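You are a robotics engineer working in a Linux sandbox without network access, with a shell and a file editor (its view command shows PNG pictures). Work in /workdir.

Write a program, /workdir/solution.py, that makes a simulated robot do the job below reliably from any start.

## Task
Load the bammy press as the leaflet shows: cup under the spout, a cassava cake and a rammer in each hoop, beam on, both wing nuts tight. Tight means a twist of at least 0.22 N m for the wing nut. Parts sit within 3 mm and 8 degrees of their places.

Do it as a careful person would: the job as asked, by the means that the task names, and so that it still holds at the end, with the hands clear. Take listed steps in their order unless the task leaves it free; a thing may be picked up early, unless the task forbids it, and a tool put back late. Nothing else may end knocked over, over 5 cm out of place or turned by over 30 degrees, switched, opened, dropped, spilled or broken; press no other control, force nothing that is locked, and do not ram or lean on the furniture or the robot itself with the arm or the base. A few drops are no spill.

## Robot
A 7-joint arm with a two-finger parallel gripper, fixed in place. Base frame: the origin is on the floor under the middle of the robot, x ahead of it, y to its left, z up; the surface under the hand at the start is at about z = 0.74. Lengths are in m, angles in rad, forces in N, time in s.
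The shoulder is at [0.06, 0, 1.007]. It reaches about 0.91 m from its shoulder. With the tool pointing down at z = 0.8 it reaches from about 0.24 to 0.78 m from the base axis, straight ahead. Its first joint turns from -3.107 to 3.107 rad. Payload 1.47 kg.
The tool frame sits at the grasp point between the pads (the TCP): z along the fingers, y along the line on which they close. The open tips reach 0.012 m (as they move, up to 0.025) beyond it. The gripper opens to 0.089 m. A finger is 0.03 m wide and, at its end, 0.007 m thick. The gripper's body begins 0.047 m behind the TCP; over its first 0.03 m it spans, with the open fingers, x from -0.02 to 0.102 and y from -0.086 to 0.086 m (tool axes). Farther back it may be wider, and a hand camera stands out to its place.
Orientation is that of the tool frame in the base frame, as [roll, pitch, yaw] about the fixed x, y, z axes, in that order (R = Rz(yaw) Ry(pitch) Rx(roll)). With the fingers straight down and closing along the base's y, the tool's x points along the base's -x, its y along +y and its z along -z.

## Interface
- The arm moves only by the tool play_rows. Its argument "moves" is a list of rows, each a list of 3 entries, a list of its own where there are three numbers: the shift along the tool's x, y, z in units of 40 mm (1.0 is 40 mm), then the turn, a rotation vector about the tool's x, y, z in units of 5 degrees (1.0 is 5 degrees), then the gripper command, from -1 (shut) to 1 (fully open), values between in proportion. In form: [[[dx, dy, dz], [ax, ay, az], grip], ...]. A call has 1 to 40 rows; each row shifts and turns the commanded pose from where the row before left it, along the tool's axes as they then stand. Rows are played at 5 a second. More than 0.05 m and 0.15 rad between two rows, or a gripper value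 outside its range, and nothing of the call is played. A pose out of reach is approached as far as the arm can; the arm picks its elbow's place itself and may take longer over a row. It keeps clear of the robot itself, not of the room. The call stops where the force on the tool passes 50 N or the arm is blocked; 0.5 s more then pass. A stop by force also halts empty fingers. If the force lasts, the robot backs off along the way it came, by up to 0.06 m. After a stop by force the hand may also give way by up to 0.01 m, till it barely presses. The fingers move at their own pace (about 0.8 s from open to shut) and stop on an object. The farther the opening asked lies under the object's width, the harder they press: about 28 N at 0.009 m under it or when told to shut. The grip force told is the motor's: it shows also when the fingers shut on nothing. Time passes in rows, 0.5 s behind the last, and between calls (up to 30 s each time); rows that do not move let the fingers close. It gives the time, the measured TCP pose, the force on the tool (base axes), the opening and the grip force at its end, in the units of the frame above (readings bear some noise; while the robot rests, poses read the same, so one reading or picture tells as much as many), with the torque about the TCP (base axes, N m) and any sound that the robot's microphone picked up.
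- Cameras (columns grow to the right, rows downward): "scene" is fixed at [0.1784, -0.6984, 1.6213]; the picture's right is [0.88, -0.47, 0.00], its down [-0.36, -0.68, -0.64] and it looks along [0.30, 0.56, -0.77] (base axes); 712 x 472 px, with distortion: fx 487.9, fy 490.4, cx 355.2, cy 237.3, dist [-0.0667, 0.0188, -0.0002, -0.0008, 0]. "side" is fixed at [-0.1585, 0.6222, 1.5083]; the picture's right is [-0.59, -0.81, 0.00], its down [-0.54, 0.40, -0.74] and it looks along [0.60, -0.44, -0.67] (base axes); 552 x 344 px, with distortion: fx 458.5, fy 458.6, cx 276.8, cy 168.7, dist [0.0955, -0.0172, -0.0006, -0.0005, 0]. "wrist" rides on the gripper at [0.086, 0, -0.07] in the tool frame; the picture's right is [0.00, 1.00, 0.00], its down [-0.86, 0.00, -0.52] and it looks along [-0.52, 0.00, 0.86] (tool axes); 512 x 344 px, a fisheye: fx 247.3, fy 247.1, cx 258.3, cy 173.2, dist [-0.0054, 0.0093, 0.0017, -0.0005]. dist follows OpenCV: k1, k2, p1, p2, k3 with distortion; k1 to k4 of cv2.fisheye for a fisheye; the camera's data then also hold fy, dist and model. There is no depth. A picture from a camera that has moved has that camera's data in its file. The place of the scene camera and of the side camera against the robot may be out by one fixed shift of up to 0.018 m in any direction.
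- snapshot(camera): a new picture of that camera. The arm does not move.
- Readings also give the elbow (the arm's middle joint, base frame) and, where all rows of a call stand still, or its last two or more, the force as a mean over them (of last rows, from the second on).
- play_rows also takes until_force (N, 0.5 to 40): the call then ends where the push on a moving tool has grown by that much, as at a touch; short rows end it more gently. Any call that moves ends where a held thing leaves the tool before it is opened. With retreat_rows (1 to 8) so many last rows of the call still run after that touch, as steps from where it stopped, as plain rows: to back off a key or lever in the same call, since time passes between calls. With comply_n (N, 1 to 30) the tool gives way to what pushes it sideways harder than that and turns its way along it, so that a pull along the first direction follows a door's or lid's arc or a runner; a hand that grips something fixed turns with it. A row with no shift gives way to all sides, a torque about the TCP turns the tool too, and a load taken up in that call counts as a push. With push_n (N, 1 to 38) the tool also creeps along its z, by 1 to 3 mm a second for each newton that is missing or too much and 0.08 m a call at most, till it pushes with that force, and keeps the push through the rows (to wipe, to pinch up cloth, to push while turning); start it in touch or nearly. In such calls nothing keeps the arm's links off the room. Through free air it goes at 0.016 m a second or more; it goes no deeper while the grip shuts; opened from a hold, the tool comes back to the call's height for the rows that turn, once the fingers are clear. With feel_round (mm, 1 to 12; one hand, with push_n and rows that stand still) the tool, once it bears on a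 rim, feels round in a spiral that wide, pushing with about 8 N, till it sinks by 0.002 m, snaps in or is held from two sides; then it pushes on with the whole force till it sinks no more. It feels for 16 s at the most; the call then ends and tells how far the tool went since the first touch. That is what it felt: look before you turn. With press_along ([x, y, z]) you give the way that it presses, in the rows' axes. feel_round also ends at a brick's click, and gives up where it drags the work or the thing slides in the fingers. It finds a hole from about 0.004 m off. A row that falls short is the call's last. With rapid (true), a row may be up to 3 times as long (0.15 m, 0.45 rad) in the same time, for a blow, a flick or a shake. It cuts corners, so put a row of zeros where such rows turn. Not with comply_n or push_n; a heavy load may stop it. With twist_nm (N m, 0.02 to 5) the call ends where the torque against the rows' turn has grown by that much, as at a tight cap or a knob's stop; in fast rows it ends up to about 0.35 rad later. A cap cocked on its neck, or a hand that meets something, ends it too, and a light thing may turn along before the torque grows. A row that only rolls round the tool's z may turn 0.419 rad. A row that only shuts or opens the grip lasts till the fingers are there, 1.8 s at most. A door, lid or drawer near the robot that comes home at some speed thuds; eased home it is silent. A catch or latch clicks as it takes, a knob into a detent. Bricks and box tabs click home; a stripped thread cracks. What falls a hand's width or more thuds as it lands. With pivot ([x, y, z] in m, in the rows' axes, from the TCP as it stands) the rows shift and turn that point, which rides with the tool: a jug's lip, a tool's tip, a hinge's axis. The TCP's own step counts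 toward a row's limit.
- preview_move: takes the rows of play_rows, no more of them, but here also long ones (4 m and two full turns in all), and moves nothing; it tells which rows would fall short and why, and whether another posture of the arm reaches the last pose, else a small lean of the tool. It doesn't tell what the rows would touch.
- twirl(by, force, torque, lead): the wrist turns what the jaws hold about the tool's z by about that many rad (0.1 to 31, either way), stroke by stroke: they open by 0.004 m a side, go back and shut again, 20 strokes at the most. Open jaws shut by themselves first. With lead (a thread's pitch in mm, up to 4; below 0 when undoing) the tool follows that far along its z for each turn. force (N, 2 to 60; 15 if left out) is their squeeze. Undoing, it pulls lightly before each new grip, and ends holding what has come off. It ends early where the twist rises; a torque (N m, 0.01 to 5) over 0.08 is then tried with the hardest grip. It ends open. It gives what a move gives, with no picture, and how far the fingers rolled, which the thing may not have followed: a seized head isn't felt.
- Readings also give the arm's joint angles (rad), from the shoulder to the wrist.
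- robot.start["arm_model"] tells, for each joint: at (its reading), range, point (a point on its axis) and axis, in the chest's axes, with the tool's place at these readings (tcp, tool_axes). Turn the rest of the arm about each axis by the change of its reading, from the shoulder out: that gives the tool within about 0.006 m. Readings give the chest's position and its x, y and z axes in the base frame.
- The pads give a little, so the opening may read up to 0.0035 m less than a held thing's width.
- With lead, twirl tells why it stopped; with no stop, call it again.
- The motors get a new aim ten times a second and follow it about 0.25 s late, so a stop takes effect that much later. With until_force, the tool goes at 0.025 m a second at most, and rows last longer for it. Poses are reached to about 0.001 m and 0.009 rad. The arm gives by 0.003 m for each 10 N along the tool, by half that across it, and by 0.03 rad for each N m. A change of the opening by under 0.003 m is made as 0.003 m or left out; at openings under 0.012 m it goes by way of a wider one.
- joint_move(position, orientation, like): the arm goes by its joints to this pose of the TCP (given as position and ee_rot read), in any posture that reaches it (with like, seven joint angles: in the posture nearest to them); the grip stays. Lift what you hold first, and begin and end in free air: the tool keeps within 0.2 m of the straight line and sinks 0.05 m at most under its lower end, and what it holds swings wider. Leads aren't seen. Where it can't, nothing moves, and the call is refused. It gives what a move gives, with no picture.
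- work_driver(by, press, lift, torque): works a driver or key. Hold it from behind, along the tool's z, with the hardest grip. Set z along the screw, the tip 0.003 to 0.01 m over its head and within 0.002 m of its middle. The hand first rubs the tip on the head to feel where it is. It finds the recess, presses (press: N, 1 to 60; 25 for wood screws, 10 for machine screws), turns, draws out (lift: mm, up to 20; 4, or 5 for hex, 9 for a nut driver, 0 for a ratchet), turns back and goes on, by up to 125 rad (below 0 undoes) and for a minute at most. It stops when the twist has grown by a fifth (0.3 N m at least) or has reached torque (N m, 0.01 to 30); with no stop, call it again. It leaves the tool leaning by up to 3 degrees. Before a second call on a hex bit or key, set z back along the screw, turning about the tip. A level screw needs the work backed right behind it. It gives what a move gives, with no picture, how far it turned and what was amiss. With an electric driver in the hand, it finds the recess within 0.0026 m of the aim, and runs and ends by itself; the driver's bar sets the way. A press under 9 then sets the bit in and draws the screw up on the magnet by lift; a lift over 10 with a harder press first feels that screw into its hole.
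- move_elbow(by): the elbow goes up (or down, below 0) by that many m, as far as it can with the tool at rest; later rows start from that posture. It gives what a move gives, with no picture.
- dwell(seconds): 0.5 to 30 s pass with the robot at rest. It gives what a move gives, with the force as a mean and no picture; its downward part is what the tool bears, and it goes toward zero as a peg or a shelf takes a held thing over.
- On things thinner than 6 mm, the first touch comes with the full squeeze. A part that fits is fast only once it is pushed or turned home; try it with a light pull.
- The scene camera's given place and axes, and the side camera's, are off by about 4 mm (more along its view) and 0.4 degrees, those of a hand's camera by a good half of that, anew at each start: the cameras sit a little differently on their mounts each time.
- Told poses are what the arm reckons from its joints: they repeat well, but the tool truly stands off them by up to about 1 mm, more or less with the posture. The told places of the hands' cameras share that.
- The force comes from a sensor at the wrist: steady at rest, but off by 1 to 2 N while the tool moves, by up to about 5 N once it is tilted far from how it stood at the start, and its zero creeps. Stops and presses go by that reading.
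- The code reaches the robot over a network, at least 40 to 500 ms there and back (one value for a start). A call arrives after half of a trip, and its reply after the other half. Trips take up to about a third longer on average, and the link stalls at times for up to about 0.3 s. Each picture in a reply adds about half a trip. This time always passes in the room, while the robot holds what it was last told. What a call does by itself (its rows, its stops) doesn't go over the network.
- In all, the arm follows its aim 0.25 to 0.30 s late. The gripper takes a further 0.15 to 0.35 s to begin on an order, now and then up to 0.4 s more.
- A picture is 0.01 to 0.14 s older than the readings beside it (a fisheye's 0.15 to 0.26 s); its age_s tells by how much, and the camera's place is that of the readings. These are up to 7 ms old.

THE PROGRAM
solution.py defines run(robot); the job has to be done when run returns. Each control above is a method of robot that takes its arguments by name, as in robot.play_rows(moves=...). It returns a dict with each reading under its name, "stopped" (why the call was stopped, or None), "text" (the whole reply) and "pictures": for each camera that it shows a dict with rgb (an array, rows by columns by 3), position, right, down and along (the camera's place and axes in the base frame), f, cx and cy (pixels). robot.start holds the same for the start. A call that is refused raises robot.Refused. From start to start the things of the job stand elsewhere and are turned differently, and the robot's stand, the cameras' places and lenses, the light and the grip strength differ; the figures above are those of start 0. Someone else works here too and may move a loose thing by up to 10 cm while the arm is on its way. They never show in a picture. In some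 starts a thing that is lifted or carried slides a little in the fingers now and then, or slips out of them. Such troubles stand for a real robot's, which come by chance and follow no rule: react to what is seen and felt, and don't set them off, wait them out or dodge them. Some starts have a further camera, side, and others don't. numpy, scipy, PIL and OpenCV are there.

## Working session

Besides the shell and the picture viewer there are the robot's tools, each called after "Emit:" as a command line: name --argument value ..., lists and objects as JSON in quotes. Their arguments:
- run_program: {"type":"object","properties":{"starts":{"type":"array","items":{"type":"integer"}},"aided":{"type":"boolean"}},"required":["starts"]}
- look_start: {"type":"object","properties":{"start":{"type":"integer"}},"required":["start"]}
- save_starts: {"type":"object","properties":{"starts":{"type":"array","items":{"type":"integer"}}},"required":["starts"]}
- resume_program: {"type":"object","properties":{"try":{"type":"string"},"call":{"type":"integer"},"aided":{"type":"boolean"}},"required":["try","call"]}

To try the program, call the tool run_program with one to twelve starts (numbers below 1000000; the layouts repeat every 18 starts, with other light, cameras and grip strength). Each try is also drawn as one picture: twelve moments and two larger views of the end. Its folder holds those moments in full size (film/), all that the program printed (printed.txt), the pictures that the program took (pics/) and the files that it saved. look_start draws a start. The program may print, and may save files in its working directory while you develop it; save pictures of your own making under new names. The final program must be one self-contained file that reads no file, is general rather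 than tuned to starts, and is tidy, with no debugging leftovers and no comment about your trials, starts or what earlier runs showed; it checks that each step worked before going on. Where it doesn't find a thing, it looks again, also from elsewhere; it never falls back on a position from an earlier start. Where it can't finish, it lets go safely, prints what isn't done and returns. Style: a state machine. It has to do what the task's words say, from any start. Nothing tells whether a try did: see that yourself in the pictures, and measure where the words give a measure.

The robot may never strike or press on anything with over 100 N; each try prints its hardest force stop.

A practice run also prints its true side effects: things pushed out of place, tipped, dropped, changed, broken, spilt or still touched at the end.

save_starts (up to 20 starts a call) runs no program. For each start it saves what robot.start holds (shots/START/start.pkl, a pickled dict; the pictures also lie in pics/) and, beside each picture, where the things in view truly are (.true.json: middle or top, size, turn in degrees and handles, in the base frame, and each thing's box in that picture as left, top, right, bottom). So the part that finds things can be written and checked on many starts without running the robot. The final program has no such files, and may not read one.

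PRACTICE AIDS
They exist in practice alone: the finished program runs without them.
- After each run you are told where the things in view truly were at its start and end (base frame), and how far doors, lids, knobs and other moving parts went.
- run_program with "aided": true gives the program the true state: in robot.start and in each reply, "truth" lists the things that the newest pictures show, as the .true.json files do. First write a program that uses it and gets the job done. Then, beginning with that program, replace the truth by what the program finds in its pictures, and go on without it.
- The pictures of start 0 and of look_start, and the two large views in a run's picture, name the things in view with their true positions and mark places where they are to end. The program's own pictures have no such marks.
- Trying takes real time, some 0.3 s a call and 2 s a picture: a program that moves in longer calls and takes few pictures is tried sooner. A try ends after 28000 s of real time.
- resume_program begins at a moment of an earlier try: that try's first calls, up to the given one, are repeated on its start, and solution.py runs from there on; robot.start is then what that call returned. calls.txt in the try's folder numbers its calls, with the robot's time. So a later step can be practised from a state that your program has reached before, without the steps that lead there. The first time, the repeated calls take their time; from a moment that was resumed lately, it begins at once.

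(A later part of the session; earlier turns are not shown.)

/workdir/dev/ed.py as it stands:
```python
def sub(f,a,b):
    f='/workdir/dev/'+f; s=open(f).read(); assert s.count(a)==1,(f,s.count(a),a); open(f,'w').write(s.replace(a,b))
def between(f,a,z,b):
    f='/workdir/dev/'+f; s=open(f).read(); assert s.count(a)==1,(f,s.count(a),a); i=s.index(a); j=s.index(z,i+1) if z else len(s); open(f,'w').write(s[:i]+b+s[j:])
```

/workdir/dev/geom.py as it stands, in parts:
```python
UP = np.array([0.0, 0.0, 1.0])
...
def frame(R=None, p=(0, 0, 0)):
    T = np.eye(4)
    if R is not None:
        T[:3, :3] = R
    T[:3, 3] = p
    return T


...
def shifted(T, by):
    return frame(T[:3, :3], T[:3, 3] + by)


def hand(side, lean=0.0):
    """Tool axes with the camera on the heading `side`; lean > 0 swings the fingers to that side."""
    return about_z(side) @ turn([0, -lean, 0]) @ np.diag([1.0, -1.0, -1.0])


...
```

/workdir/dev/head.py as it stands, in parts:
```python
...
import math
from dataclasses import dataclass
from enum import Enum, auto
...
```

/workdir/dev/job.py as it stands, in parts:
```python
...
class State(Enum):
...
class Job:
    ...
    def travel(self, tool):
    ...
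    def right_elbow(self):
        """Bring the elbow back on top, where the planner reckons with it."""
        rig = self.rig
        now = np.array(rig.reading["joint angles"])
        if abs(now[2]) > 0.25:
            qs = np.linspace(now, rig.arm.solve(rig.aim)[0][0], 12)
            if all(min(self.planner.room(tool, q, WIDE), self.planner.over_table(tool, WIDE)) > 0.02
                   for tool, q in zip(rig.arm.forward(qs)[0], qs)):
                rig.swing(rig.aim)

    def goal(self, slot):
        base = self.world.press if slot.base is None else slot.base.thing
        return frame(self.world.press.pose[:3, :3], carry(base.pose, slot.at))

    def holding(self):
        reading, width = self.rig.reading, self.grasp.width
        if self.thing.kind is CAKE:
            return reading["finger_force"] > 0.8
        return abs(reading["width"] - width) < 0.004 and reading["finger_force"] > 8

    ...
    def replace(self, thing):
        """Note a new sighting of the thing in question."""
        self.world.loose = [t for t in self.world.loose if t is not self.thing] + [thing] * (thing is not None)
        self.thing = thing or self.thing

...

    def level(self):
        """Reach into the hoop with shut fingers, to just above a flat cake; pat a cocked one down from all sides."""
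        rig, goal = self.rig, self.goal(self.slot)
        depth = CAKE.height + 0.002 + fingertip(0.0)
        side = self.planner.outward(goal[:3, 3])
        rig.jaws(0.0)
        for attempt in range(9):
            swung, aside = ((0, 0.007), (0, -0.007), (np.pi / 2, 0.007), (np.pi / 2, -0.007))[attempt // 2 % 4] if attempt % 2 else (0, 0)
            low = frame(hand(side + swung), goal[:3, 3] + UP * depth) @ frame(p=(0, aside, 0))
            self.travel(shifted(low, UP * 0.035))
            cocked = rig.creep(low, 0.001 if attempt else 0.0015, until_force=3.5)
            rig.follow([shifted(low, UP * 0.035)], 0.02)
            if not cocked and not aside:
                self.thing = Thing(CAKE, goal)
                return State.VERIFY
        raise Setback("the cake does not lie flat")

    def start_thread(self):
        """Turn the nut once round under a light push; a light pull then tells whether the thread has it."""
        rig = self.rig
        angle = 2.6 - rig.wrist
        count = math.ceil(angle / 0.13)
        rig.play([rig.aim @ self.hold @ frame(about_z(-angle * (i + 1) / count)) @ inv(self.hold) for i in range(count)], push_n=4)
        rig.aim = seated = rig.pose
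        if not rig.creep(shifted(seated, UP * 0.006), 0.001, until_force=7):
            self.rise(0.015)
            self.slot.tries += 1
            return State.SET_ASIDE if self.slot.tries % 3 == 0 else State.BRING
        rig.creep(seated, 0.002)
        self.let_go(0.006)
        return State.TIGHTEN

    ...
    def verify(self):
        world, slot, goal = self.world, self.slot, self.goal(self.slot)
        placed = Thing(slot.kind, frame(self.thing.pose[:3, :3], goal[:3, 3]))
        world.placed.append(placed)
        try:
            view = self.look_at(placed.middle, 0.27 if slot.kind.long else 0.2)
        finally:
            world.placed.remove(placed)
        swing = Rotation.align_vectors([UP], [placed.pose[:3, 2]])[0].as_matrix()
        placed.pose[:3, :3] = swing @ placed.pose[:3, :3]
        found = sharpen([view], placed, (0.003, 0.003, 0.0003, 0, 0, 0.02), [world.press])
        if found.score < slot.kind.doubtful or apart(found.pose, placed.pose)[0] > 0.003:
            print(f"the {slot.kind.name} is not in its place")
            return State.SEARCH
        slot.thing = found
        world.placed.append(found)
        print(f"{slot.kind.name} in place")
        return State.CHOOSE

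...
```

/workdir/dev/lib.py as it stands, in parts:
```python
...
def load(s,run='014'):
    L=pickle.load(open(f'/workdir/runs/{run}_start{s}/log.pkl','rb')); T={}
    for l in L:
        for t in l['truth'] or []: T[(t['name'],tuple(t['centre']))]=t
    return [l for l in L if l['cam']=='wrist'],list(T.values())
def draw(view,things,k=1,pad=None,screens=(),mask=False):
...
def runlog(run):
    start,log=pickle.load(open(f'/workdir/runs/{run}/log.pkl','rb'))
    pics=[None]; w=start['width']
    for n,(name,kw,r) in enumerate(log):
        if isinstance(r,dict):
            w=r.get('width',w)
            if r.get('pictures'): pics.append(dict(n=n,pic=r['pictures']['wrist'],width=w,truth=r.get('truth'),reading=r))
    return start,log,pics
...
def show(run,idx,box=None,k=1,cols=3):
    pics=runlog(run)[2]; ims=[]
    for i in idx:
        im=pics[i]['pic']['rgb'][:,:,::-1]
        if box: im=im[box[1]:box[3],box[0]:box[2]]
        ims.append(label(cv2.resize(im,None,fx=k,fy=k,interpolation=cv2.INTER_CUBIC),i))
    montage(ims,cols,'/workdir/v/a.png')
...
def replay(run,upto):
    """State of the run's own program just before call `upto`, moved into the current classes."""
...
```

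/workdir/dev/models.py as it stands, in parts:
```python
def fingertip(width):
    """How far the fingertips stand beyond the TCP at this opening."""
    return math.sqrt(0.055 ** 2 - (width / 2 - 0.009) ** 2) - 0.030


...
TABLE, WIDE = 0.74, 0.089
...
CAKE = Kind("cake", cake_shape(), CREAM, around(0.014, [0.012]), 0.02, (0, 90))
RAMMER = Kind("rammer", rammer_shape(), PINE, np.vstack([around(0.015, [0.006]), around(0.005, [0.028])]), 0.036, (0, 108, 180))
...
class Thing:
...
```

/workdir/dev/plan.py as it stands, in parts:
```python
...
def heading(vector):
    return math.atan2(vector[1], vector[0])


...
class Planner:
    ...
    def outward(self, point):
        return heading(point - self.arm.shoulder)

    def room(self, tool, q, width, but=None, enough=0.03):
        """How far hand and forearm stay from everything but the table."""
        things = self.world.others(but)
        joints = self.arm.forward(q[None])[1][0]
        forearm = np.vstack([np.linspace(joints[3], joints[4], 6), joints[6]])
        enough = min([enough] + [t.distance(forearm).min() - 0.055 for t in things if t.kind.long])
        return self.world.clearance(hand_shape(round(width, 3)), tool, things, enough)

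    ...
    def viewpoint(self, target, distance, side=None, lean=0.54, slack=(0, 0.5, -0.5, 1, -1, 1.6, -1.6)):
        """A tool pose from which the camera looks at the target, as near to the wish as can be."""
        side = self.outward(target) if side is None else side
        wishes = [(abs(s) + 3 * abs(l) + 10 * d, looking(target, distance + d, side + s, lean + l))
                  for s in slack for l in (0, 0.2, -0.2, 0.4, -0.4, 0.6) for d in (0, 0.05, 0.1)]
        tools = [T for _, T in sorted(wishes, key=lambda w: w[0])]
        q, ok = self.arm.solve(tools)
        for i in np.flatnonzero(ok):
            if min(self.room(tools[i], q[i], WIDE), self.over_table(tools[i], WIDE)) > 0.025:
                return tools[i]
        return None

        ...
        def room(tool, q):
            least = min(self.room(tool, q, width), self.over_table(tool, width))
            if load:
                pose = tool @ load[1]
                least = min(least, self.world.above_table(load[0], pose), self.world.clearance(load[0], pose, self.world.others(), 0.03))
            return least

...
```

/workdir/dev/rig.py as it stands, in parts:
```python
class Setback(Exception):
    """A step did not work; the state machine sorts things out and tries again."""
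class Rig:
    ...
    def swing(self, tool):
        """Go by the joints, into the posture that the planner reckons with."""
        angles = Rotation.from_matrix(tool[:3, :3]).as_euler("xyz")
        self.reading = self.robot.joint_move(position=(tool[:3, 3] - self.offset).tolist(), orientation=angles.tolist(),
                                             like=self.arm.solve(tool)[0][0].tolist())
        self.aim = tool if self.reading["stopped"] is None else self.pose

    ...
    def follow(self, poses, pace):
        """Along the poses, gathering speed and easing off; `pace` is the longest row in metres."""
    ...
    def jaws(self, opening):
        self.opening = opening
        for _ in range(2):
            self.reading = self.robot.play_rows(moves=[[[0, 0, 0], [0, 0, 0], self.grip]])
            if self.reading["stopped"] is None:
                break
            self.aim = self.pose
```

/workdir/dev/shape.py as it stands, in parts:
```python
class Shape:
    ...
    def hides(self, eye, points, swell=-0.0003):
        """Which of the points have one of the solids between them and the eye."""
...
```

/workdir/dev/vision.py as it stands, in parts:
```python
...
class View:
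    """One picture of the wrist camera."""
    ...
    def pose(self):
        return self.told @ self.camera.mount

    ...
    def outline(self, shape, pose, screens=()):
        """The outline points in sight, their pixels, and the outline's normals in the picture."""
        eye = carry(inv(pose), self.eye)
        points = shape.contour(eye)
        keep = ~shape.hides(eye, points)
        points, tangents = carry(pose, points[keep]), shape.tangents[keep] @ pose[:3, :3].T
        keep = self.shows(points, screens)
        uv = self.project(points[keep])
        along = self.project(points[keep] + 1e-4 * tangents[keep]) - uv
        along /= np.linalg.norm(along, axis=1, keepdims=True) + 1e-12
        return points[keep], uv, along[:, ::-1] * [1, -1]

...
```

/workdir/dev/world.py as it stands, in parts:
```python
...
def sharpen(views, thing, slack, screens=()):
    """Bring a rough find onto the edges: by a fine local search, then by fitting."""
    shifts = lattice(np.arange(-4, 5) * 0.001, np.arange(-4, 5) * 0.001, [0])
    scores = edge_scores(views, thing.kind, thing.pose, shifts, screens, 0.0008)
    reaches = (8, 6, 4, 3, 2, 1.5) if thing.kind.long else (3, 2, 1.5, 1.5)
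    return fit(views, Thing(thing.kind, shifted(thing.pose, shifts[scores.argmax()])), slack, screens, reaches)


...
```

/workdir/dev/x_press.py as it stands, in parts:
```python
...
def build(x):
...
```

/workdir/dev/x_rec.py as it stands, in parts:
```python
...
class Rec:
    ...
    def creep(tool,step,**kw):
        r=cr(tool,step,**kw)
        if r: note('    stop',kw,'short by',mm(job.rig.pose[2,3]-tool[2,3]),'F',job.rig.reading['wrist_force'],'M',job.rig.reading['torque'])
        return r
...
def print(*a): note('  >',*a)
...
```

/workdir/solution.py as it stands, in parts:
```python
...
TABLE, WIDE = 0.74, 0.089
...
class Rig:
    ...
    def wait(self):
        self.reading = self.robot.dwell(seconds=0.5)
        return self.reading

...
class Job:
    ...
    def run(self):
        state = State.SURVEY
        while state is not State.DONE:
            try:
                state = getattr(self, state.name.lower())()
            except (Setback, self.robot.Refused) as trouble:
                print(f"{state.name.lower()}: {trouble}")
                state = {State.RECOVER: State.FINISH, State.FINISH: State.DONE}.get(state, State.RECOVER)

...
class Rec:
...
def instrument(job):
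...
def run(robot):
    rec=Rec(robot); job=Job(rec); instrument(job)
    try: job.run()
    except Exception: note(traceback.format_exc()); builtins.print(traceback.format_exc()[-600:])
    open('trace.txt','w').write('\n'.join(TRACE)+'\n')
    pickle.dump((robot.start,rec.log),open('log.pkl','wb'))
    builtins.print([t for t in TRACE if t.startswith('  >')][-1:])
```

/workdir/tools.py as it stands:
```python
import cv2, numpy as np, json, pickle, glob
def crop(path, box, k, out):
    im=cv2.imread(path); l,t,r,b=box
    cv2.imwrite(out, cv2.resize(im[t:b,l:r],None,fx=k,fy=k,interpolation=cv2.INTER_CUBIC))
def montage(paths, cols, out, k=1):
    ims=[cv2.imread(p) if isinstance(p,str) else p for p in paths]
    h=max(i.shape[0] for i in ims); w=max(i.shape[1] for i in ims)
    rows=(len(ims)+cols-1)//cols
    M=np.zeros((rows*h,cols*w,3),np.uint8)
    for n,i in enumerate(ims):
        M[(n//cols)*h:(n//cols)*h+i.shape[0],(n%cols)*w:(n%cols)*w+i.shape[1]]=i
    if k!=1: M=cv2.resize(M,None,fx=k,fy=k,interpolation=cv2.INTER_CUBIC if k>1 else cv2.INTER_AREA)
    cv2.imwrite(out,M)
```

```bash
cd /workdir/dev; cat > x_t.py <<'E'
from lib import *
start,log,pics=runlog('017_start1')
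for n in range(340,366):
    name,kw,r=log[n]
    print(n,name,r if isinstance(r,str) else (r.get('position'),r.get('joint angles'),r.get('stopped')), kw.get('like') and np.round(kw['like'],2))
start,log,pics=runlog('017_start2')
for n in range(249,284):
    name,kw,r=log[n]
    c=[t for t in r.get('truth') or [] if 'cake' in t['name'] and abs(t['centre'][0]-0.506)<0.02]
    print(n,name,r.get('position'),r.get('width'),r.get('wrist_force'),r.get('stopped'),[(t['centre'],t['tilt']) for t in c])
E
python3 x_t.py; cut -c1-170 ../runs/017_start3/trace.txt | grep -v 'locate->APP\|  > .* in place' | head -n 110 | tail -n 48
```

```text
340 play_rows ([0.4596, -0.0189, 0.9449], [-0.077, -0.517, 0.037, 2.817, 0.031, 0.302, -0.021], None) None
341 play_rows ([0.4598, -0.0189, 0.9452], [-0.077, -0.517, 0.037, 2.815, 0.031, 0.304, -0.021], None) None
342 dwell ([0.4598, -0.0189, 0.9452], [-0.077, -0.517, 0.037, 2.815, 0.031, 0.304, -0.021], None) None
343 snapshot (None, None, None) None
344 play_rows ([0.3073, -0.1612, 0.9194], [-0.365, -0.906, -0.255, 2.979, -0.312, 0.726, 0.216], None) None
345 joint_move it found no way there; nothing moved [-0.58 -0.88  0.    2.99  0.    0.69 -0.  ]
346 dwell ([0.3072, -0.1612, 0.9194], [-0.365, -0.904, -0.253, 2.979, -0.311, 0.726, 0.215], None) None
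347 play_rows ([0.307, -0.1613, 0.9395], [-0.354, -0.939, -0.241, 2.936, -0.293, 0.805, 0.209], None) None
348 play_rows ([0.2791, -0.1428, 1.0148], [-0.326, -1.377, -0.187, 2.95, -0.312, 1.038, 0.255], None) None
349 dwell ([0.2791, -0.1431, 1.0146], [-0.326, -1.377, -0.188, 2.95, -0.312, 1.038, 0.255], None) None
350 snapshot (None, None, None) None
351 play_rows ([0.2976, -0.2021, 0.9638], [-0.497, -0.6, -0.07, 2.606, -0.262, 1.1, 1.447], None) None
352 dwell ([0.2975, -0.202, 0.9638], [-0.497, -0.602, -0.07, 2.608, -0.262, 1.1, 1.445], None) None
353 snapshot (None, None, None) None
354 play_rows ([0.3406, -0.1358, 0.9648], [0.232, -0.801, -0.693, 2.601, -0.339, 1.126, -0.904], None) None
355 joint_move ([0.3403, -0.1359, 0.964], [-0.572, -0.6, -0.003, 2.609, 0.211, 1.091, -1.391], None) [-0.58 -0.6   0.    2.61  0.22  1.09 -1.4 ]
356 dwell ([0.3403, -0.1359, 0.9644], [-0.571, -0.602, -0.005, 2.609, 0.209, 1.091, -1.389], None) None
357 snapshot (None, None, None) None
358 play_rows ([0.3071, -0.161, 0.9186], [-1.332, -1.15, 0.77, 2.916, 0.932, 1.042, -0.677], None) None
359 joint_move it found no way there; nothing moved [-0.58 -0.87  0.    2.99 -0.    0.69 -0.  ]
360 dwell ([0.307, -0.1611, 0.9187], [-1.332, -1.15, 0.768, 2.916, 0.932, 1.042, -0.679], None) None
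361 play_rows ([0.3071, -0.1612, 0.9398], [-1.344, -1.168, 0.709, 2.875, 0.867, 1.1, -0.66], None) None
362 play_rows ([0.2792, -0.1432, 1.0154], [-1.29, -1.508, 0.431, 2.902, 0.75, 1.283, -0.634], None) None
363 joint_move it found no way there; nothing moved [-0.58 -1.35  0.    2.96  0.    0.99 -0.  ]
364 dwell ([0.2793, -0.1433, 1.0153], [-1.29, -1.508, 0.433, 2.902, 0.75, 1.283, -0.634], None) None
365 play_rows ([0.2793, -0.1432, 1.0153], [-1.29, -1.508, 0.433, 2.902, 0.75, 1.283, -0.634], None) None
249 dwell [0.4991, 0.3324, 0.9016] 0.0367 [0.4, 0.3, -0.4] None [([0.506, 0.335, 0.878], 1)]
250 snapshot None None None None [([0.506, 0.335, 0.878], 1)]
251 play_rows [0.4989, 0.3326, 0.8901] 0.0367 [0.5, -0.2, -0.1] None [([0.506, 0.335, 0.867], 1)]
252 play_rows [0.4992, 0.3326, 0.8768] 0.0367 [0.5, 0.3, -0.2] None [([0.506, 0.335, 0.853], 1)]
253 play_rows [0.4992, 0.3326, 0.8769] 0.0496 [0.5, 0.4, 0.2] None [([0.506, 0.335, 0.822], 0)]
254 play_rows [0.4989, 0.3322, 0.9069] 0.0496 [0.4, -0.1, -0.3] None [([0.506, 0.335, 0.822], 0)]
255 play_rows [0.499, 0.3323, 0.9066] 0.0 [0.7, -0.3, -0.1] None [([0.506, 0.335, 0.822], 0)]
256 play_rows [0.5056, 0.3367, 0.8944] 0.0 [0.9, 0.0, 0.3] None [([0.506, 0.335, 0.822], 0)]
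257 play_rows [0.5054, 0.3365, 0.8612] 0.0 [-0.4, 0.5, 0.5] stopped in row 24: the force on the tool changed by as much as was asked; the commanded pose now lies on the row's line, as far along as the tool got [([0.506, 0.335, 0.822], 0)]
258 play_rows [0.5052, 0.336, 0.8944] 0.0 [0.0, 0.5, 0.0] None [([0.506, 0.335, 0.822], 0)]
259 play_rows [0.5099, 0.3308, 0.8943] 0.0 [0.1, 0.2, 0.1] None [([0.506, 0.335, 0.822], 0)]
260 play_rows [0.5099, 0.3307, 0.8656] 0.0 [-0.7, -0.1, 1.3] stopped in row 32: the force on the tool changed by as much as was asked; the commanded pose now lies on the row's line, as far along as the tool got [([0.506, 0.335, 0.822], 0)]
261 play_rows [0.5093, 0.3306, 0.894] 0.0 [0.3, 0.3, -0.1] None [([0.506, 0.335, 0.822], 0)]
262 play_rows [0.5051, 0.3359, 0.8941] 0.0 [0.3, 0.3, 0.2] None [([0.506, 0.335, 0.822], 0)]
263 play_rows [0.505, 0.3366, 0.8607] 0.0 [-0.7, 0.7, 0.6] stopped in row 36: the force on the tool changed by as much as was asked; the commanded pose now lies on the row's line, as far along as the tool got [([0.506, 0.335, 0.822], 0)]
264 play_rows [0.5056, 0.3361, 0.8952] 0.0 [0.4, 0.2, 0.2] None [([0.506, 0.335, 0.822], 0)]
265 play_rows [0.5013, 0.3409, 0.8939] 0.0 [0.5, 0.6, 0.0] None [([0.506, 0.335, 0.822], 0)]
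266 play_rows [0.5016, 0.3413, 0.8585] 0.0 [0.5, 0.3, 0.4] None [([0.506, 0.335, 0.822], 0)]
267 play_rows [0.5011, 0.3411, 0.8942] 0.0 [0.4, 0.1, 0.0] None [([0.506, 0.335, 0.822], 0)]
268 play_rows [0.5054, 0.3361, 0.8939] 0.0 [0.2, 0.1, 0.0] None [([0.506, 0.335, 0.822], 0)]
269 play_rows [0.5054, 0.3372, 0.8618] 0.0 [-0.4, 0.0, 0.8] stopped in row 35: the force on the tool changed by as much as was asked; the commanded pose now lies on the row's line, as far along as the tool got [([0.506, 0.335, 0.822], 0)]
270 play_rows [0.5053, 0.3354, 0.894] 0.0 [0.6, 0.6, 0.1] None [([0.506, 0.335, 0.822], 0)]
271 play_rows [0.511, 0.3394, 0.8943] 0.0 [0.4, 0.3, 0.3] None [([0.506, 0.335, 0.822], 0)]
272 play_rows [0.5109, 0.3399, 0.8582] 0.0 [0.8, 0.3, 0.2] None [([0.506, 0.335, 0.822], 0)]
273 play_rows [0.5114, 0.3394, 0.8933] 0.0 [0.5, 0.7, 0.3] None [([0.506, 0.335, 0.822], 0)]
274 play_rows [0.5056, 0.335, 0.8932] 0.0 [0.8, 0.5, 1.0] None [([0.506, 0.335, 0.822], 0)]
275 play_rows [0.5054, 0.3361, 0.8614] 0.0 [-0.7, -0.1, 1.5] stopped in row 35: the force on the tool changed by as much as was asked; the commanded pose now lies on the row's line, as far along as the tool got [([0.506, 0.335, 0.822], 0)]
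276 play_rows [0.5058, 0.3353, 0.8944] 0.0 [0.5, 0.6, 0.3] None [([0.506, 0.335, 0.822], 0)]
277 play_rows [0.4998, 0.3311, 0.8947] 0.0 [0.7, 0.6, 0.3] None [([0.506, 0.335, 0.822], 0)]
278 play_rows [0.4992, 0.3309, 0.8581] 0.0 [0.6, 0.5, -0.2] None [([0.506, 0.335, 0.822], 0)]
279 play_rows [0.4999, 0.3312, 0.8934] 0.0 [0.9, 0.5, 0.3] None [([0.506, 0.335, 0.822], 0)]
280 play_rows [0.5054, 0.3359, 0.8935] 0.0 [0.2, 0.4, 0.3] None [([0.506, 0.335, 0.822], 0)]
281 play_rows [0.5048, 0.3364, 0.8609] 0.0 [-0.3, 0.6, 1.0] stopped in row 35: the force on the tool changed by as much as was asked; the commanded pose now lies on the row's line, as far along as the tool got [([0.506, 0.335, 0.822], 0)]
282 play_rows [0.5057, 0.3356, 0.8945] 0.0 [0.7, 0.0, 0.8] None [([0.506, 0.335, 0.822], 0)]
283 dwell [0.5057, 0.3356, 0.8942] 0.0 [0.7, 0.0, 0.5] None [([0.506, 0.335, 0.822], 0)]
290 p65 take->BRING 0s w 0.024 f 27.7
    p66 hold moved [0.1 0.  0. ] mm [-0. -0. -0.] deg e0.43  0 sc 0.42 | true-est [ 0.8  0.3 -2. ] tilt 1
    stop {'until_force': 2.5} short by 3.8 F [-0.7, 0.5, 0.0] M [-0.07, -0.11, 0.01]
298 p66 insert->VERIFY 0s 
305 p67 verify->CHOOSE 0s rammer [594.4   0.6 850.3] tilt 0 sc 0.44 | true-est [ 0.3  0.6 -0.8] tilt 0 off goal [-0.4  0.2 -0. ]
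313 p69 approach->TAKE 2s rammer [ 328.8 -215.2  758.3] tilt 0 sc 0.59 | true-est [ 1.  -0.6 -0.8] tilt 0 style (0, 0) cost 0.0 direct True
    p70 hold moved [ 0. -0. -0.] mm [-0.  0.  0.] deg e0.34  0 sc 0.33 | true-est [ 0.9  0.1 -1.3] tilt 0
316 p70 take->BRING 0s w 0.0235 f 27.9
    p71 hold moved [ 0. -0. -0.] mm [-0.  0.  0.] deg e0.35  0 sc 0.35 | true-est [ 0.4  1.2 -1.1] tilt 0
    stop {'until_force': 2.5} short by 2.9 F [-1.2, 0.9, 0.3] M [-0.13, -0.17, 0.01]
325 p71 insert->VERIFY 0s 
  > the rammer is not in its place
332 p72 verify->SEARCH 0s 
337 p75 search->LOCATE 3s rammer [595.4  70.  852.3] tilt 4 sc 0.52 | true-est [-0.6  1.2 -2.8] tilt 0
350 p77 approach->TAKE 4s rammer [595.7  70.8 851.4] tilt 5 sc 0.77 | true-est [-0.9  0.4 -1.9] tilt 0 style (0, 0) cost 3.0 direct True
    p78 hold moved [ 0. -0.  0.] mm [-0. -0. -0.] deg e0.25  5 sc 0.25 | true-est [-0.3  0.9 -2.1] tilt 1
353 p78 take->BRING 0s w 0.0235 f 27.9
    p79 hold moved [-0.  0.  0.] mm [-0. -0.  0.] deg e0.28  0 sc 0.27 | true-est [-0.5  0.3 -1.9] tilt 4
    stop {'until_force': 2.5} short by 5.5 F [-0.5, 0.7, 0.5] M [-0.07, -0.14, 0.02]
362 p79 insert->VERIFY 0s 
  > the rammer is not in its place
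369 p80 verify->SEARCH 0s 
373 p83 search->LOCATE 3s rammer [592.7  68.4 851.9] tilt 4 sc 0.49 | true-est [ 0.2  1.7 -2.4] tilt 0
386 p85 approach->LOCATE 2s rammer [597.4  72.3 845.8] tilt 178 sc 0.29 | true-est [-4.5 -2.2  3.7] tilt 0 style (-10, 4) cost 3.4 direct False
392 p87 approach->TAKE 3s rammer [598.9  72.8 845.4] tilt 175 sc 0.37 | true-est [-6.1 -2.8  4.1] tilt 0 style (-10, 3) cost 3.5 direct False
395 p87 take !! the fingers missed the rammer
  > take: the fingers missed the rammer
399 p87 recover->SEARCH 0s 
402 p90 search->SURVEY 3s rammer [598.9  73.  845.8] tilt 175 sc 0.00 | true-est [-5.  -4.   3.8] tilt 0
413 p101 survey->TAKE_STOCK 0s 
446 p101 take_stock->CHOOSE 22s beam:0.84 mmer:0.49  nut:0.41/104  nut:0.33/90 mmer:0.64/2
450 p103 approach->TAKE 4s rammer [594.3  68.9 851.6] tilt 3 sc 0.77 | true-est [-0.3  0.4 -2.1] tilt 0 style (0, 0) cost 2.7 direct True
    p104 hold moved [-0. -0. -1.] mm [-0. -0. -0.] deg e0.37  3 sc 0.36 | true-est [-0.1  0.9 -3.3] tilt 1
453 p104 take->BRING 0s w 0.024 f 27.8
    p105 hold moved [-0.1  0.  -0. ] mm [-0. -0.  0.] deg e0.31  0 sc 0.31 | true-est [-1.2  0.3 -3.4] tilt 3
    stop {'until_force': 2.5} short by 5.8 F [-0.6, 1.0, 0.2] M [-0.13, -0.2, 0.02]
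462 p105 insert->VERIFY 0s 
469 p106 verify->CHOOSE 0s rammer [593.3  69.8 850.3] tilt 0 sc 0.42 | true-est [ 0.7  0.2 -0.8] tilt 0 off goal [-0.7 -0.3  0. ]
476 p108 approach->TAKE 1s rammer [ 760.1 -440.3  758.3] tilt 0 sc 0.59 | true-est [ 0.8  0.3 -0.8] tilt 0 style (30, 0) cost 2.6 direct False
    p109 hold moved [-0.  0. -0.] mm [ 0. -0.  0.] deg e0.59  0 sc 0.59 | true-est [ 1.  -0.  -1.3] tilt 0
479 p109 take->SET_ASIDE 0s w 0.024 f 28.2
486 p109 set_aside->LOCATE 0s 
495 p111 approach->TAKE 3s rammer [ 563.5 -256.   759.1] tilt 0 sc 0.63 | true-est [ 0.4  0.2 -1.5] tilt 0 style (0, 0) cost 0.0 direct True
    p112 hold moved [ 0.1 -0.   0. ] mm [-0.  0.  0.] deg e0.43  0 sc 0.42 | true-est [ 0.3  0.7 -1.3] tilt 0
498 p112 take->BRING 0s w 0.024 f 27.8
    p113 hold moved [ 0.1 -0.   0. ] mm [ 0. -0. -0.] deg e0.35  0 sc 0.35 | true-est [-0.   0.4 -1.6] tilt 0
    stop {'until_force': 2.5} short by 2.4 F [-0.7, 0.8, 3.1] M [-0.1, -0.13, 0.02]
506 p113 insert->VERIFY 0s 
```

```bash
cd /workdir/dev; cat shape.py ed.py build.sh; head -5 ../runs/017_start1/calls.txt | cut -c1-200; wc -l ../runs/017_start1/calls.txt; python3 -c "
from lib import *
show('017_start3',[67,72,80,114],(156,60,356,260),2,4)
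s,l,p=runlog('017_start3'); print(s['arm_model']['range'])"; nproc
```

```text
class Shape:
    """A rigid thing: convex solids, and the outlines that a camera may see of them."""

    def __init__(self, pitch=0.004):
        self.pitch = pitch
        self.solids = []
        self.points, self.tangents, self.radii = np.zeros((0, 3)), np.zeros((0, 3)), np.zeros(0)

    @cached_property
    def corners(self):
        return np.vstack([corners for _, _, corners in self.solids])

    @cached_property
    def bounds(self):
        return self.corners.min(0), self.corners.max(0)

    @cached_property
    def size(self):
        return np.linalg.norm(self.corners, axis=1).max()

    def _outline(self, points, tangents, radius):
        self.points = np.vstack([self.points, points])
        self.tangents = np.vstack([self.tangents, tangents])
        self.radii = np.r_[self.radii, np.full(len(points), radius)]
        return self

    def line(self, a, b, radius=0.0, count=None):
        """An edge, or with a radius one flank of a rod."""
        a, b = np.array(a, float), np.array(b, float)
        length = np.linalg.norm(b - a)
        count = count or max(1, round(length / self.pitch))
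        along = (np.arange(count) + 1.0)[:, None] / (count + 1)
        return self._outline(a + along * (b - a), np.tile((b - a) / length, (count, 1)), radius)

    def circle(self, x, y, z, radius, thick=0.0, count=None):
        """A round edge; `thick` > 0 is the outer flank of a ring of wire, < 0 the inner one."""
        count = count or max(12, round(2 * np.pi * radius / self.pitch))
        a = np.arange(count) * 2 * np.pi / count
        out = np.c_[np.cos(a), np.sin(a), 0 * a]
        return self._outline([x, y, z] + radius * out, np.cross(UP, out), thick)

    def prism(self, polygon, z0, z1, T=np.eye(4), edges=True):
        polygon = np.array(polygon, float)
        low, high = (carry(T, np.c_[polygon, np.full(len(polygon), z)]) for z in (z0, z1))
        normals = np.vstack([np.cross(np.roll(low, -1, 0) - low, T[:3, 2]), T[:3, 2], -T[:3, 2]])
        normals /= np.linalg.norm(normals, axis=1, keepdims=True)
        corners = np.vstack([low, high])
        self.solids.append((normals, (normals @ corners.T).max(1), corners))
        for i in range(len(polygon) if edges else 0):
            self.line(low[i - 1], low[i]).line(high[i - 1], high[i]).line(low[i], high[i])
        return self

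    def box(self, x0, x1, y0, y1, z0, z1, edges=True):
        (x0, x1), (y0, y1) = sorted((x0, x1)), sorted((y0, y1))
        return self.prism([(x0, y0), (x1, y0), (x1, y1), (x0, y1)], z0, z1, edges=edges)

    def drum(self, x, y, radius, z0, z1, rims=True, flanks=True):
        a = np.arange(16) * np.pi / 8
        self.prism(np.c_[x + radius * np.cos(a), y + radius * np.sin(a)], z0, z1, edges=False)
        if rims:
            self.circle(x, y, z0, radius).circle(x, y, z1, radius)
        if flanks:
            self.line((x, y, z0), (x, y, z1), radius).line((x, y, z0), (x, y, z1), -radius)
        return self

    def contour(self, eye):
        """The outline points as they lie for an eye at this place (in the shape's frame)."""
        sight = eye - self.points
        sight -= (sight * self.tangents).sum(1, keepdims=True) * self.tangents
        distance = np.linalg.norm(sight, axis=1, keepdims=True) + 1e-9
        sight /= distance
        radius = self.radii[:, None]
        sine = np.minimum(np.abs(radius) / distance, 1)
        return self.points + radius * np.sqrt(1 - sine ** 2) * np.cross(self.tangents, sight) + np.abs(radius) * sine * sight

    def hides(self, eye, points, swell=-0.0003):
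        """Which of the points have one of the solids between them and the eye."""
        hidden = np.zeros(len(points), bool)
        for normals, offsets, _ in self.solids:
            gap = offsets + swell - points @ normals.T
            rate = (eye - points) @ normals.T
            at = gap / np.where(np.abs(rate) < 1e-12, 1e-12, rate)
            enter = np.maximum(np.where(rate < 0, at, 0).max(1), 0)
            leave = np.minimum(np.where(rate >= 0, at, 1).min(1), 1)
            hidden |= enter < leave
        return hidden

    def distance(self, points):
        """About how far each point is from the solids (below zero inside)."""
        return np.min([(points @ normals.T - offsets).max(-1) for normals, offsets, _ in self.solids], 0)
def sub(f,a,b):
    f='/workdir/dev/'+f; s=open(f).read(); assert s.count(a)==1,(f,s.count(a),a); open(f,'w').write(s.replace(a,b))
def between(f,a,z,b):
    f='/workdir/dev/'+f; s=open(f).read(); assert s.count(a)==1,(f,s.count(a),a); i=s.index(a); j=s.index(z,i+1) if z else len(s); open(f,'w').write(s[:i]+b+s[j:])
cd /workdir/dev
cat head.py geom.py shape.py models.py vision.py world.py plan.py rig.py job.py > ../solution.py
[ "$1" = final ] || cat x_rec.py >> ../solution.py
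python -c "import ast;ast.parse(open('/workdir/solution.py').read())"
1 3.8 s joint_move
2 5.1 s dwell
3 5.3 s snapshot
4 7.7 s joint_move
5 8.9 s dwell
395 ../runs/017_start1/calls.txt
[[-3.05433, 3.05433], [-2.02458, 2.05949], [-3.05433, 3.05433], [-0.05236, 3.15905], [-3.05433, 3.05433], [-1.65806, 3.10669], [-3.05433, 3.05433]]
2
```

View /workdir/v/a.png

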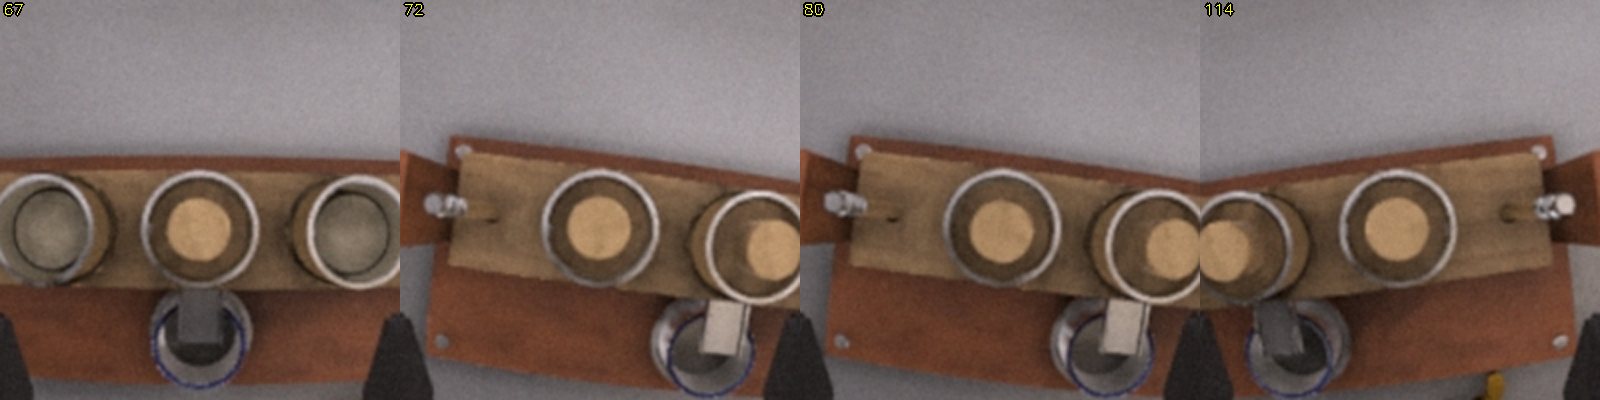

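```bash
cd /workdir/dev; cat > x_t.py <<'E'
from lib import *
job,log,pics=replay('017_start3',690)
w=job.world
for i,slot in ((67,8),(72,10),(80,10),(106,10),(114,9),(122,9),(130,9),(138,9)):
    v=View(pics[i]['pic'],pics[i]['width'],job.rig.camera)
    c=v.eye
    slot=min(job.slots[8:11],key=lambda s:np.linalg.norm((job.goal(s)[:3,3]-c)[:2]))
    t=Thing(RAMMER,job.goal(slot))
    out=[]
    for scr in ([w.press],[w.press,slot.base.thing]):
        f=sharpen([v],t,(0.003,0.003,0.0003,0,0,0.02),scr); out.append('%.2f %.2f %s'%(f.score,f.edges,((f.pose-t.pose)[:3,3]*1000).round(1)))
    print(i,out)
# empty hoop (cake only)
for i in (53,58,63):
    v=View(pics[i]['pic'],pics[i]['width'],job.rig.camera)
    slot=min(job.slots[8:11],key=lambda s:np.linalg.norm((job.goal(s)[:3,3]-v.eye)[:2]))
    t=Thing(RAMMER,job.goal(slot)); f=sharpen([v],t,(0.003,0.003,0.0003,0,0,0.02),[w.press,slot.base.thing]); print(i,f.score,f.edges,np.linalg.norm((job.goal(slot)[:3,3]-v.eye)[:2]))
E
python3 x_t.py
```

```text
67 ['0.29 0.30 [-0.4  0.3 -0. ]', '0.29 0.29 [-0.3  0.3  0. ]']
72 ['0.19 0.19 [0.4 0.4 0. ]', '0.20 0.20 [0.5 0.4 0. ]']
80 ['0.19 0.19 [ 4.3  2.8 -0. ]', '0.25 0.25 [-1.3 -0.9  0. ]']
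106 ['0.21 0.22 [-0.7 -0.2  0. ]', '0.15 0.15 [-0.6 -0.2  0. ]']
114 ['0.17 0.17 [0.1 0.3 0. ]', '0.18 0.18 [0.2 0.2 0. ]']
122 ['0.25 0.25 [ 0.7 -0.2 -0. ]', '0.29 0.29 [ 0.8 -0.2  0. ]']
130 ['0.25 0.26 [-0.1  0.2  0. ]', '0.41 0.41 [-0.   0.2  0. ]']
138 ['0.20 0.20 [-0.5 -0.1  0. ]', '0.18 0.18 [-0.5 -0.2  0. ]']
53 0.0009095808908351296 0.09980672272397365 0.00240500272910319
58 0.00577372163506054 0.30149700857941863 0.0009763034570385596
63 0.0 0.0 0.2660282996430669
```

```bash
cd /workdir/dev; cat > x_t.py <<'E'
from lib import *
job,log,pics=replay('017_start3',690)
w=job.world; ims=[]
for i in (67,72,106,114):
    v=View(pics[i]['pic'],pics[i]['width'],job.rig.camera)
    c=v.eye
    slot=min(job.slots[8:11],key=lambda s:np.linalg.norm((job.goal(s)[:3,3]-c)[:2]))
    t=Thing(RAMMER,job.goal(slot)); scr=[w.press,slot.base.thing]
    f=sharpen([v],t,(0.003,0.003,0.0003,0,0,0.02),scr)
    print(v.eye-f.pose[:3,3],len(RAMMER.shape.points),len(v.outline(RAMMER.shape,f.pose,scr)[0]))
    ims.append(draw(v,[f],5,22,scr)[:380,:380])
montage(ims,4,'/workdir/v/a.png')
E
python3 x_t.py
```

```text
[ 0.0011 -0.002   0.2222] 118 23
[ 0.0018 -0.0024  0.2221] 118 25
[ 0.0021 -0.0013  0.2225] 118 25
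[ 0.0016 -0.0027  0.2221] 118 25
```

View /workdir/v/a.png

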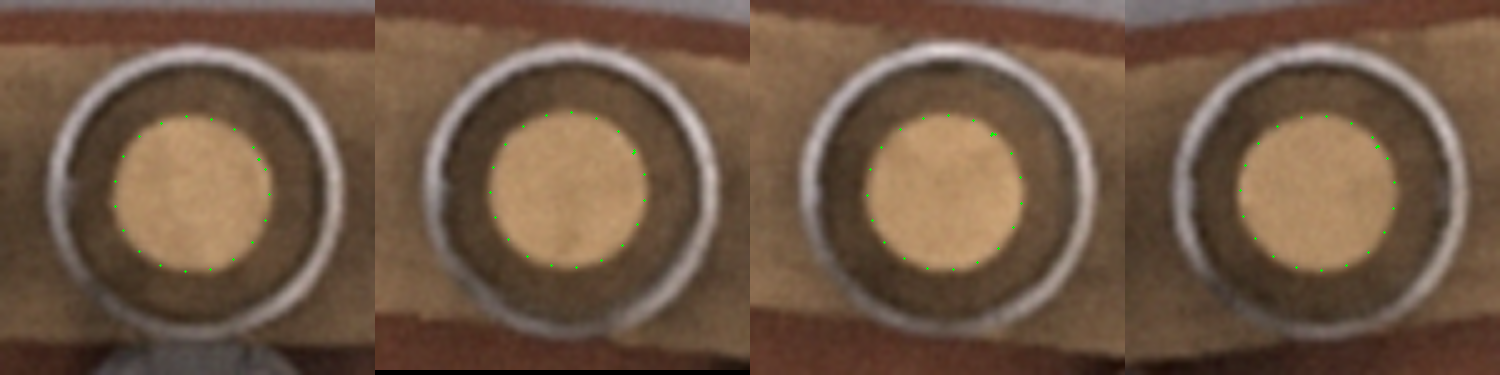

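```bash
cd /workdir/dev; cat > x_e.py <<'E'
from ed import *
sub('vision.py','''        keep = ~shape.hides(eye, points)
''','''        sight = (eye - points) / np.linalg.norm(eye - points, axis=1, keepdims=True)
        keep = ~shape.hides(eye, points) & (np.abs((sight * shape.tangents).sum(1)) < 0.97)
''')
sub('job.py','''                rig.swing(rig.aim)

''','''                with suppress(self.robot.Refused):
                    rig.swing(rig.aim)

''')
sub('head.py','from dataclasses','from contextlib import suppress\nfrom dataclasses')
sub('plan.py','''        for i in np.flatnonzero(ok):
            if min(self.room(tools[i], q[i], WIDE), self''','''        for i in np.flatnonzero(ok & (q[:, 3] < 2.82)):
            if min(self.room(tools[i], q[i], WIDE), self''')
sub('job.py','''            return reading["finger_force"] > 0.8
''','''            return 0.8 < reading["finger_force"] < 9 and reading["width"] < width
''')
between('job.py','    def level(self):','    def start_thread','''    def level(self):
        """Reach into the hoop with shut fingers, to just above a flat cake; pat a cocked one down all round."""
        rig, goal = self.rig, self.goal(self.slot)
        along = heading(goal[:3, 0])
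        side = along if math.cos(along - self.planner.outward(goal[:3, 3])) > 0 else along + np.pi
        middle = frame(hand(side), goal[:3, 3] + UP * (CAKE.height + 0.002 + fingertip(0.0)))
        rig.jaws(0.0)
        for attempt, (x, y) in enumerate([(0, 0), (0, 7), (0, 0), (0, -7), (0, 0), (4, 0), (0, 0), (-4, 0), (0, 0)]):
            low = middle @ frame(p=(x / 1000, y / 1000, 0))
            self.travel(shifted(low, UP * 0.025))
            cocked = rig.creep(low, 0.001 if attempt else 0.0015, until_force=3.5)
            rig.follow([shifted(low, UP * 0.025)], 0.02)
            if not cocked and x == y == 0:
                self.thing = Thing(CAKE, goal)
                return State.VERIFY
        raise Setback("the cake does not lie flat")

''')
sub('job.py','''(0.003, 0.003, 0.0003, 0, 0, 0.02), [world.press])''','''(0.003, 0.003, 0.0003, 0, 0, 0.02), [world.press] + [slot.base.thing] * (slot.kind is RAMMER) if slot.base else [world.press])''')
E
python3 x_e.py; python3 - <<'E'
import re
s=open('/workdir/dev/job.py').read()
s=s.replace('''        found = sharpen([view], placed, (0.003, 0.003, 0.0003, 0, 0, 0.02), [world.press] + [slot.base.thing] * (slot.kind is RAMMER) if slot.base else [world.press])''','''        screens = [slot.base.thing] if slot.kind is RAMMER else [world.press]
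        found = sharpen([view], placed, (0.003, 0.003, 0.0003, 0, 0, 0.02), screens)''')
open('/workdir/dev/job.py','w').write(s)
E
cat > x_t.py <<'E'
from lib import *
job,log,pics=replay('017_start3',690)
w=job.world
for i,slot in ((67,8),(72,10),(80,10),(106,10),(114,9),(122,9),(130,9),(138,9)):
    v=View(pics[i]['pic'],pics[i]['width'],job.rig.camera)
    c=v.eye
    slot=min(job.slots[8:11],key=lambda s:np.linalg.norm((job.goal(s)[:3,3]-c)[:2]))
    t=Thing(RAMMER,job.goal(slot))
    out=[]
    for scr in ([w.press],[w.press,slot.base.thing]):
        f=sharpen([v],t,(0.003,0.003,0.0003,0,0,0.02),scr); out.append('%.2f %.2f %s'%(f.score,f.edges,((f.pose-t.pose)[:3,3]*1000).round(1)))
    print(i,out)
E
python3 x_t.py; cat x_stock.py; time python3 x_stock.py 0 1 2 3 2>&1 | cut -c1-200 | tail -n 30
```

```text
67 ['0.59 0.60 [-0.4  0.3 -0. ]', '0.60 0.60 [-0.3  0.2  0. ]']
72 ['0.57 0.58 [0.5 0.4 0. ]', '0.61 0.61 [0.5 0.4 0. ]']
80 ['0.55 0.57 [-1.3 -0.9  0. ]', '0.58 0.58 [-1.3 -0.9  0. ]']
106 ['0.54 0.55 [-0.6 -0.3  0. ]', '0.60 0.60 [-0.6 -0.3  0. ]']
114 ['0.52 0.53 [0.2 0.2 0. ]', '0.61 0.61 [0.2 0.2 0. ]']
122 ['0.58 0.61 [ 0.7 -0.2  0. ]', '0.60 0.60 [ 0.8 -0.2  0. ]']
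130 ['0.53 0.54 [-0.1  0.1 -0. ]', '0.59 0.60 [-0.1  0.2  0. ]']
138 ['0.57 0.58 [-0.6 -0.2  0. ]', '0.61 0.61 [-0.5 -0.2  0. ]']
from lib import *
class Fake:
    Refused=KeyError
ims=[]
for s in map(int,sys.argv[1:]):
    L,T=load(s); f=Fake(); f.start=pickle.load(open(f'/workdir/shots/{s}/start.pkl','rb')); job=Job(f); it=iter(L[1:])
    job.rig.jaws=job.rig.swing=lambda *a:None; job.rig.look=lambda:View(next(it)['pic'],0.089,job.rig.camera)
    t0=time.time(); job.survey(); t1=time.time(); job.take_stock(); w=job.world
    o=[]
    for t in w.loose:
        e,nm=min((np.linalg.norm(np.array(x['centre'][:2])-t.middle[:2]),x['name']) for x in T)
        o.append('%s%.2f%s'%(t.kind.name[-3:],t.score,'' if e<0.02 and t.kind.name in nm else '(WRONG %s)'%nm))
    print(s,'%.0fs %.0fs'%(t1-t0,time.time()-t1),len(o),' '.join(o),'leaf',(inv(w.press.pose)@w.leaflet.pose)[:2,3],'%.2f'%w.leaflet.score)
    ims.append(draw(best_views(job.views,w.leaflet.pose[:3,3],[])[0],[w.leaflet]+w.loose))
montage(ims,3,'../v/a.png')
0 9s 27s 14 ard0.48 eam0.80 ake0.86 ake0.84 ake0.82 mer0.61 mer0.60 mer0.59 nut0.43 nut0.35 cup0.57 oop0.54 oop0.51 oop0.51 leaf [-0.03  0.16] 0.60
1 11s 33s 14 ard0.51 eam0.87 ake0.82 ake0.79 ake0.76 mer0.69 mer0.65 mer0.65 nut0.48 nut0.47 cup0.73 oop0.53 oop0.50 oop0.42 leaf [0.074 0.188] 0.46
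2 9s 29s 14 ard0.44 eam0.80 ake0.78 ake0.72 ake0.71 mer0.64 mer0.61 mer0.60 nut0.44 nut0.43 cup0.53 oop0.60 oop0.57 oop0.44 leaf [0.002 0.192] 0.70
3 10s 27s 14 ard0.45 eam0.79 ake0.71 ake0.68 ake0.60 mer0.61 mer0.53 mer0.50 nut0.33 nut0.33 cup0.55 oop0.55 oop0.50 oop0.36 leaf [0.082 0.208] 0.48
real	2m34.026s
user	2m45.824s
sys	0m1.031s
```

```bash
cd /workdir/dev; cat > x_resume.py <<'E'
"""x_resume.py RUN LOGINDEX STATE [python run on job] : solution.py that goes on from that moment"""
from lib import *
import lzma,base64,io
run,upto,state=sys.argv[1],int(sys.argv[2]),sys.argv[3]
job,log,pics=replay(run,upto)
job.views=[]; job.sights=[]; job.rig.reading=None; job.world.map.grid=None
class P(pickle.Pickler):
    def persistent_id(s,o): return o.name if isinstance(o,Kind) else None
b=io.BytesIO(); P(b).dump(job)
os.system('sh build.sh')
s=open('../solution.py').read()
s=s.replace("    rec=Rec(robot); job=Job(rec); instrument(job)\n","""    import lzma,base64,io
    class U(pickle.Unpickler):
        def find_class(s,mod,name): return globals()[name] if mod in('lib','__main__') else super().find_class(mod,name)
        def persistent_load(s,name): return next(k for k in globals().values() if isinstance(k,Kind) and k.name==name)
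    rec=Rec(robot); job=U(io.BytesIO(lzma.decompress(base64.b64decode(%r)))).load()
    job.robot=job.rig.robot=rec; job.rig.reading=robot.start
    if 'position' not in robot.start or robot.start['position'] is None: job.rig.wait()
    x, y = np.meshgrid(np.arange(-0.3, 1.05, 0.004), np.arange(-1.0, 1.0, 0.004)); job.world.map.grid=np.stack([x, y, np.full(x.shape, TABLE)], -1)
    %s
    pickle.dump(%r,open('from.pkl','wb'))
    instrument(job)
"""%(base64.b64encode(lzma.compress(b.getvalue())).decode(),sys.argv[4] if len(sys.argv)>4 else '',(run,upto))).replace("        state = State.SURVEY\n        while","        state = State.%s\n        while"%state)
open('../solution.py','w').write(s)
print('call',sum(not isinstance(r,str) for _,_,r in log[:upto]),len(s))
E
python3 x_resume.py 017_start1 344 CHOOSE "job.slots[10].tries=0"; cut -c1-170 ../runs/017_start1/trace.txt | grep -n '^34[0-9] '
```

```text
call 344 395707
102:340 p73 verify->CHOOSE 0s rammer [498.1 -22.  848.6] tilt 0 sc 0.32 | true-est [0.7 1.3 0.8] tilt 0 off goal [ 0.8 -0.2  0. ]
103:344 p73 locate !! it found no way there; nothing moved
105:346 p73 recover->SEARCH 0s 
106:348 p76 search->LOCATE 1s beam [ 310.3 -163.5  748.6] tilt 0 sc 0.88 | true-est [ 0.5 -0.2  0.8] tilt 0
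```

Emit:
resume_program --try "017_start1" --call 344 --aided true

```text
start 1: the program ran to its end; ended at 1261 s after 288 calls; force stops 0; side effects: none; picture: runs/018_start1/film.png
truly, at the start (base frame, m): enamel drip cup middle [0.572, -0.177, 0.76], turned 170.0 degrees; drain board middle [0.264, 0.21, 0.749], turned -84.0 degrees; press beam middle [0.31, -0.163, 0.75], turned -85.0 degrees; steel hoop middle [0.441, 0.314, 0.758], turned -41.0 degrees; cassava cake middle [0.483, 0.553, 0.75], turned -172.0 degrees; wooden rammer middle [0.608, -0.086, 0.758], turned -4.0 degrees; steel hoop middle [0.556, 0.363, 0.758], turned -27.0 degrees; cassava cake middle [0.246, 0.427, 0.75], turned 80.0 degrees; wooden rammer middle [0.416, -0.19, 0.758], turned 46.0 degrees; steel hoop middle [0.366, 0.203, 0.758], turned -169.0 degrees; cassava cake middle [0.324, 0.567, 0.75], turned -68.0 degrees; wooden rammer middle [0.575, -0.288, 0.758], turned 178.0 degrees; wing nut middle [0.672, -0.284, 0.749], turned -104.0 degrees; wing nut middle [0.673, -0.375, 0.749], turned -135.0 degrees; leaflet middle [0.77, -0.029, 0.873], turned -92.0 degrees
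truly, at the end (base frame, m): enamel drip cup middle [0.432, 0.05, 0.772], turned -170.0 degrees; drain board middle [0.481, 0.05, 0.807], turned -90.0 degrees; press beam middle [0.495, 0.051, 0.879], turned 90.0 degrees; steel hoop middle [0.497, 0.12, 0.83], turned -21.0 degrees; cassava cake middle [0.497, 0.12, 0.822], turned 177.0 degrees; wooden rammer middle [0.498, 0.051, 0.85], turned 0.0 degrees; steel hoop middle [0.497, -0.02, 0.83], turned 4.0 degrees; cassava cake middle [0.497, 0.05, 0.822], turned 7.0 degrees; wooden rammer middle [0.496, 0.121, 0.85], turned 106.0 degrees; steel hoop middle [0.497, 0.05, 0.83], turned 11.0 degrees; cassava cake middle [0.497, -0.019, 0.822], turned -172.0 degrees; wooden rammer middle [0.498, -0.02, 0.85], turned 177.0 degrees; wing nut middle [0.495, 0.175, 0.9], turned -123.0 degrees; wing nut middle [0.495, -0.075, 0.9], turned -162.0 degrees; leaflet middle [0.77, -0.029, 0.873], turned -92.0 degrees
['  > the press is loaded']
```

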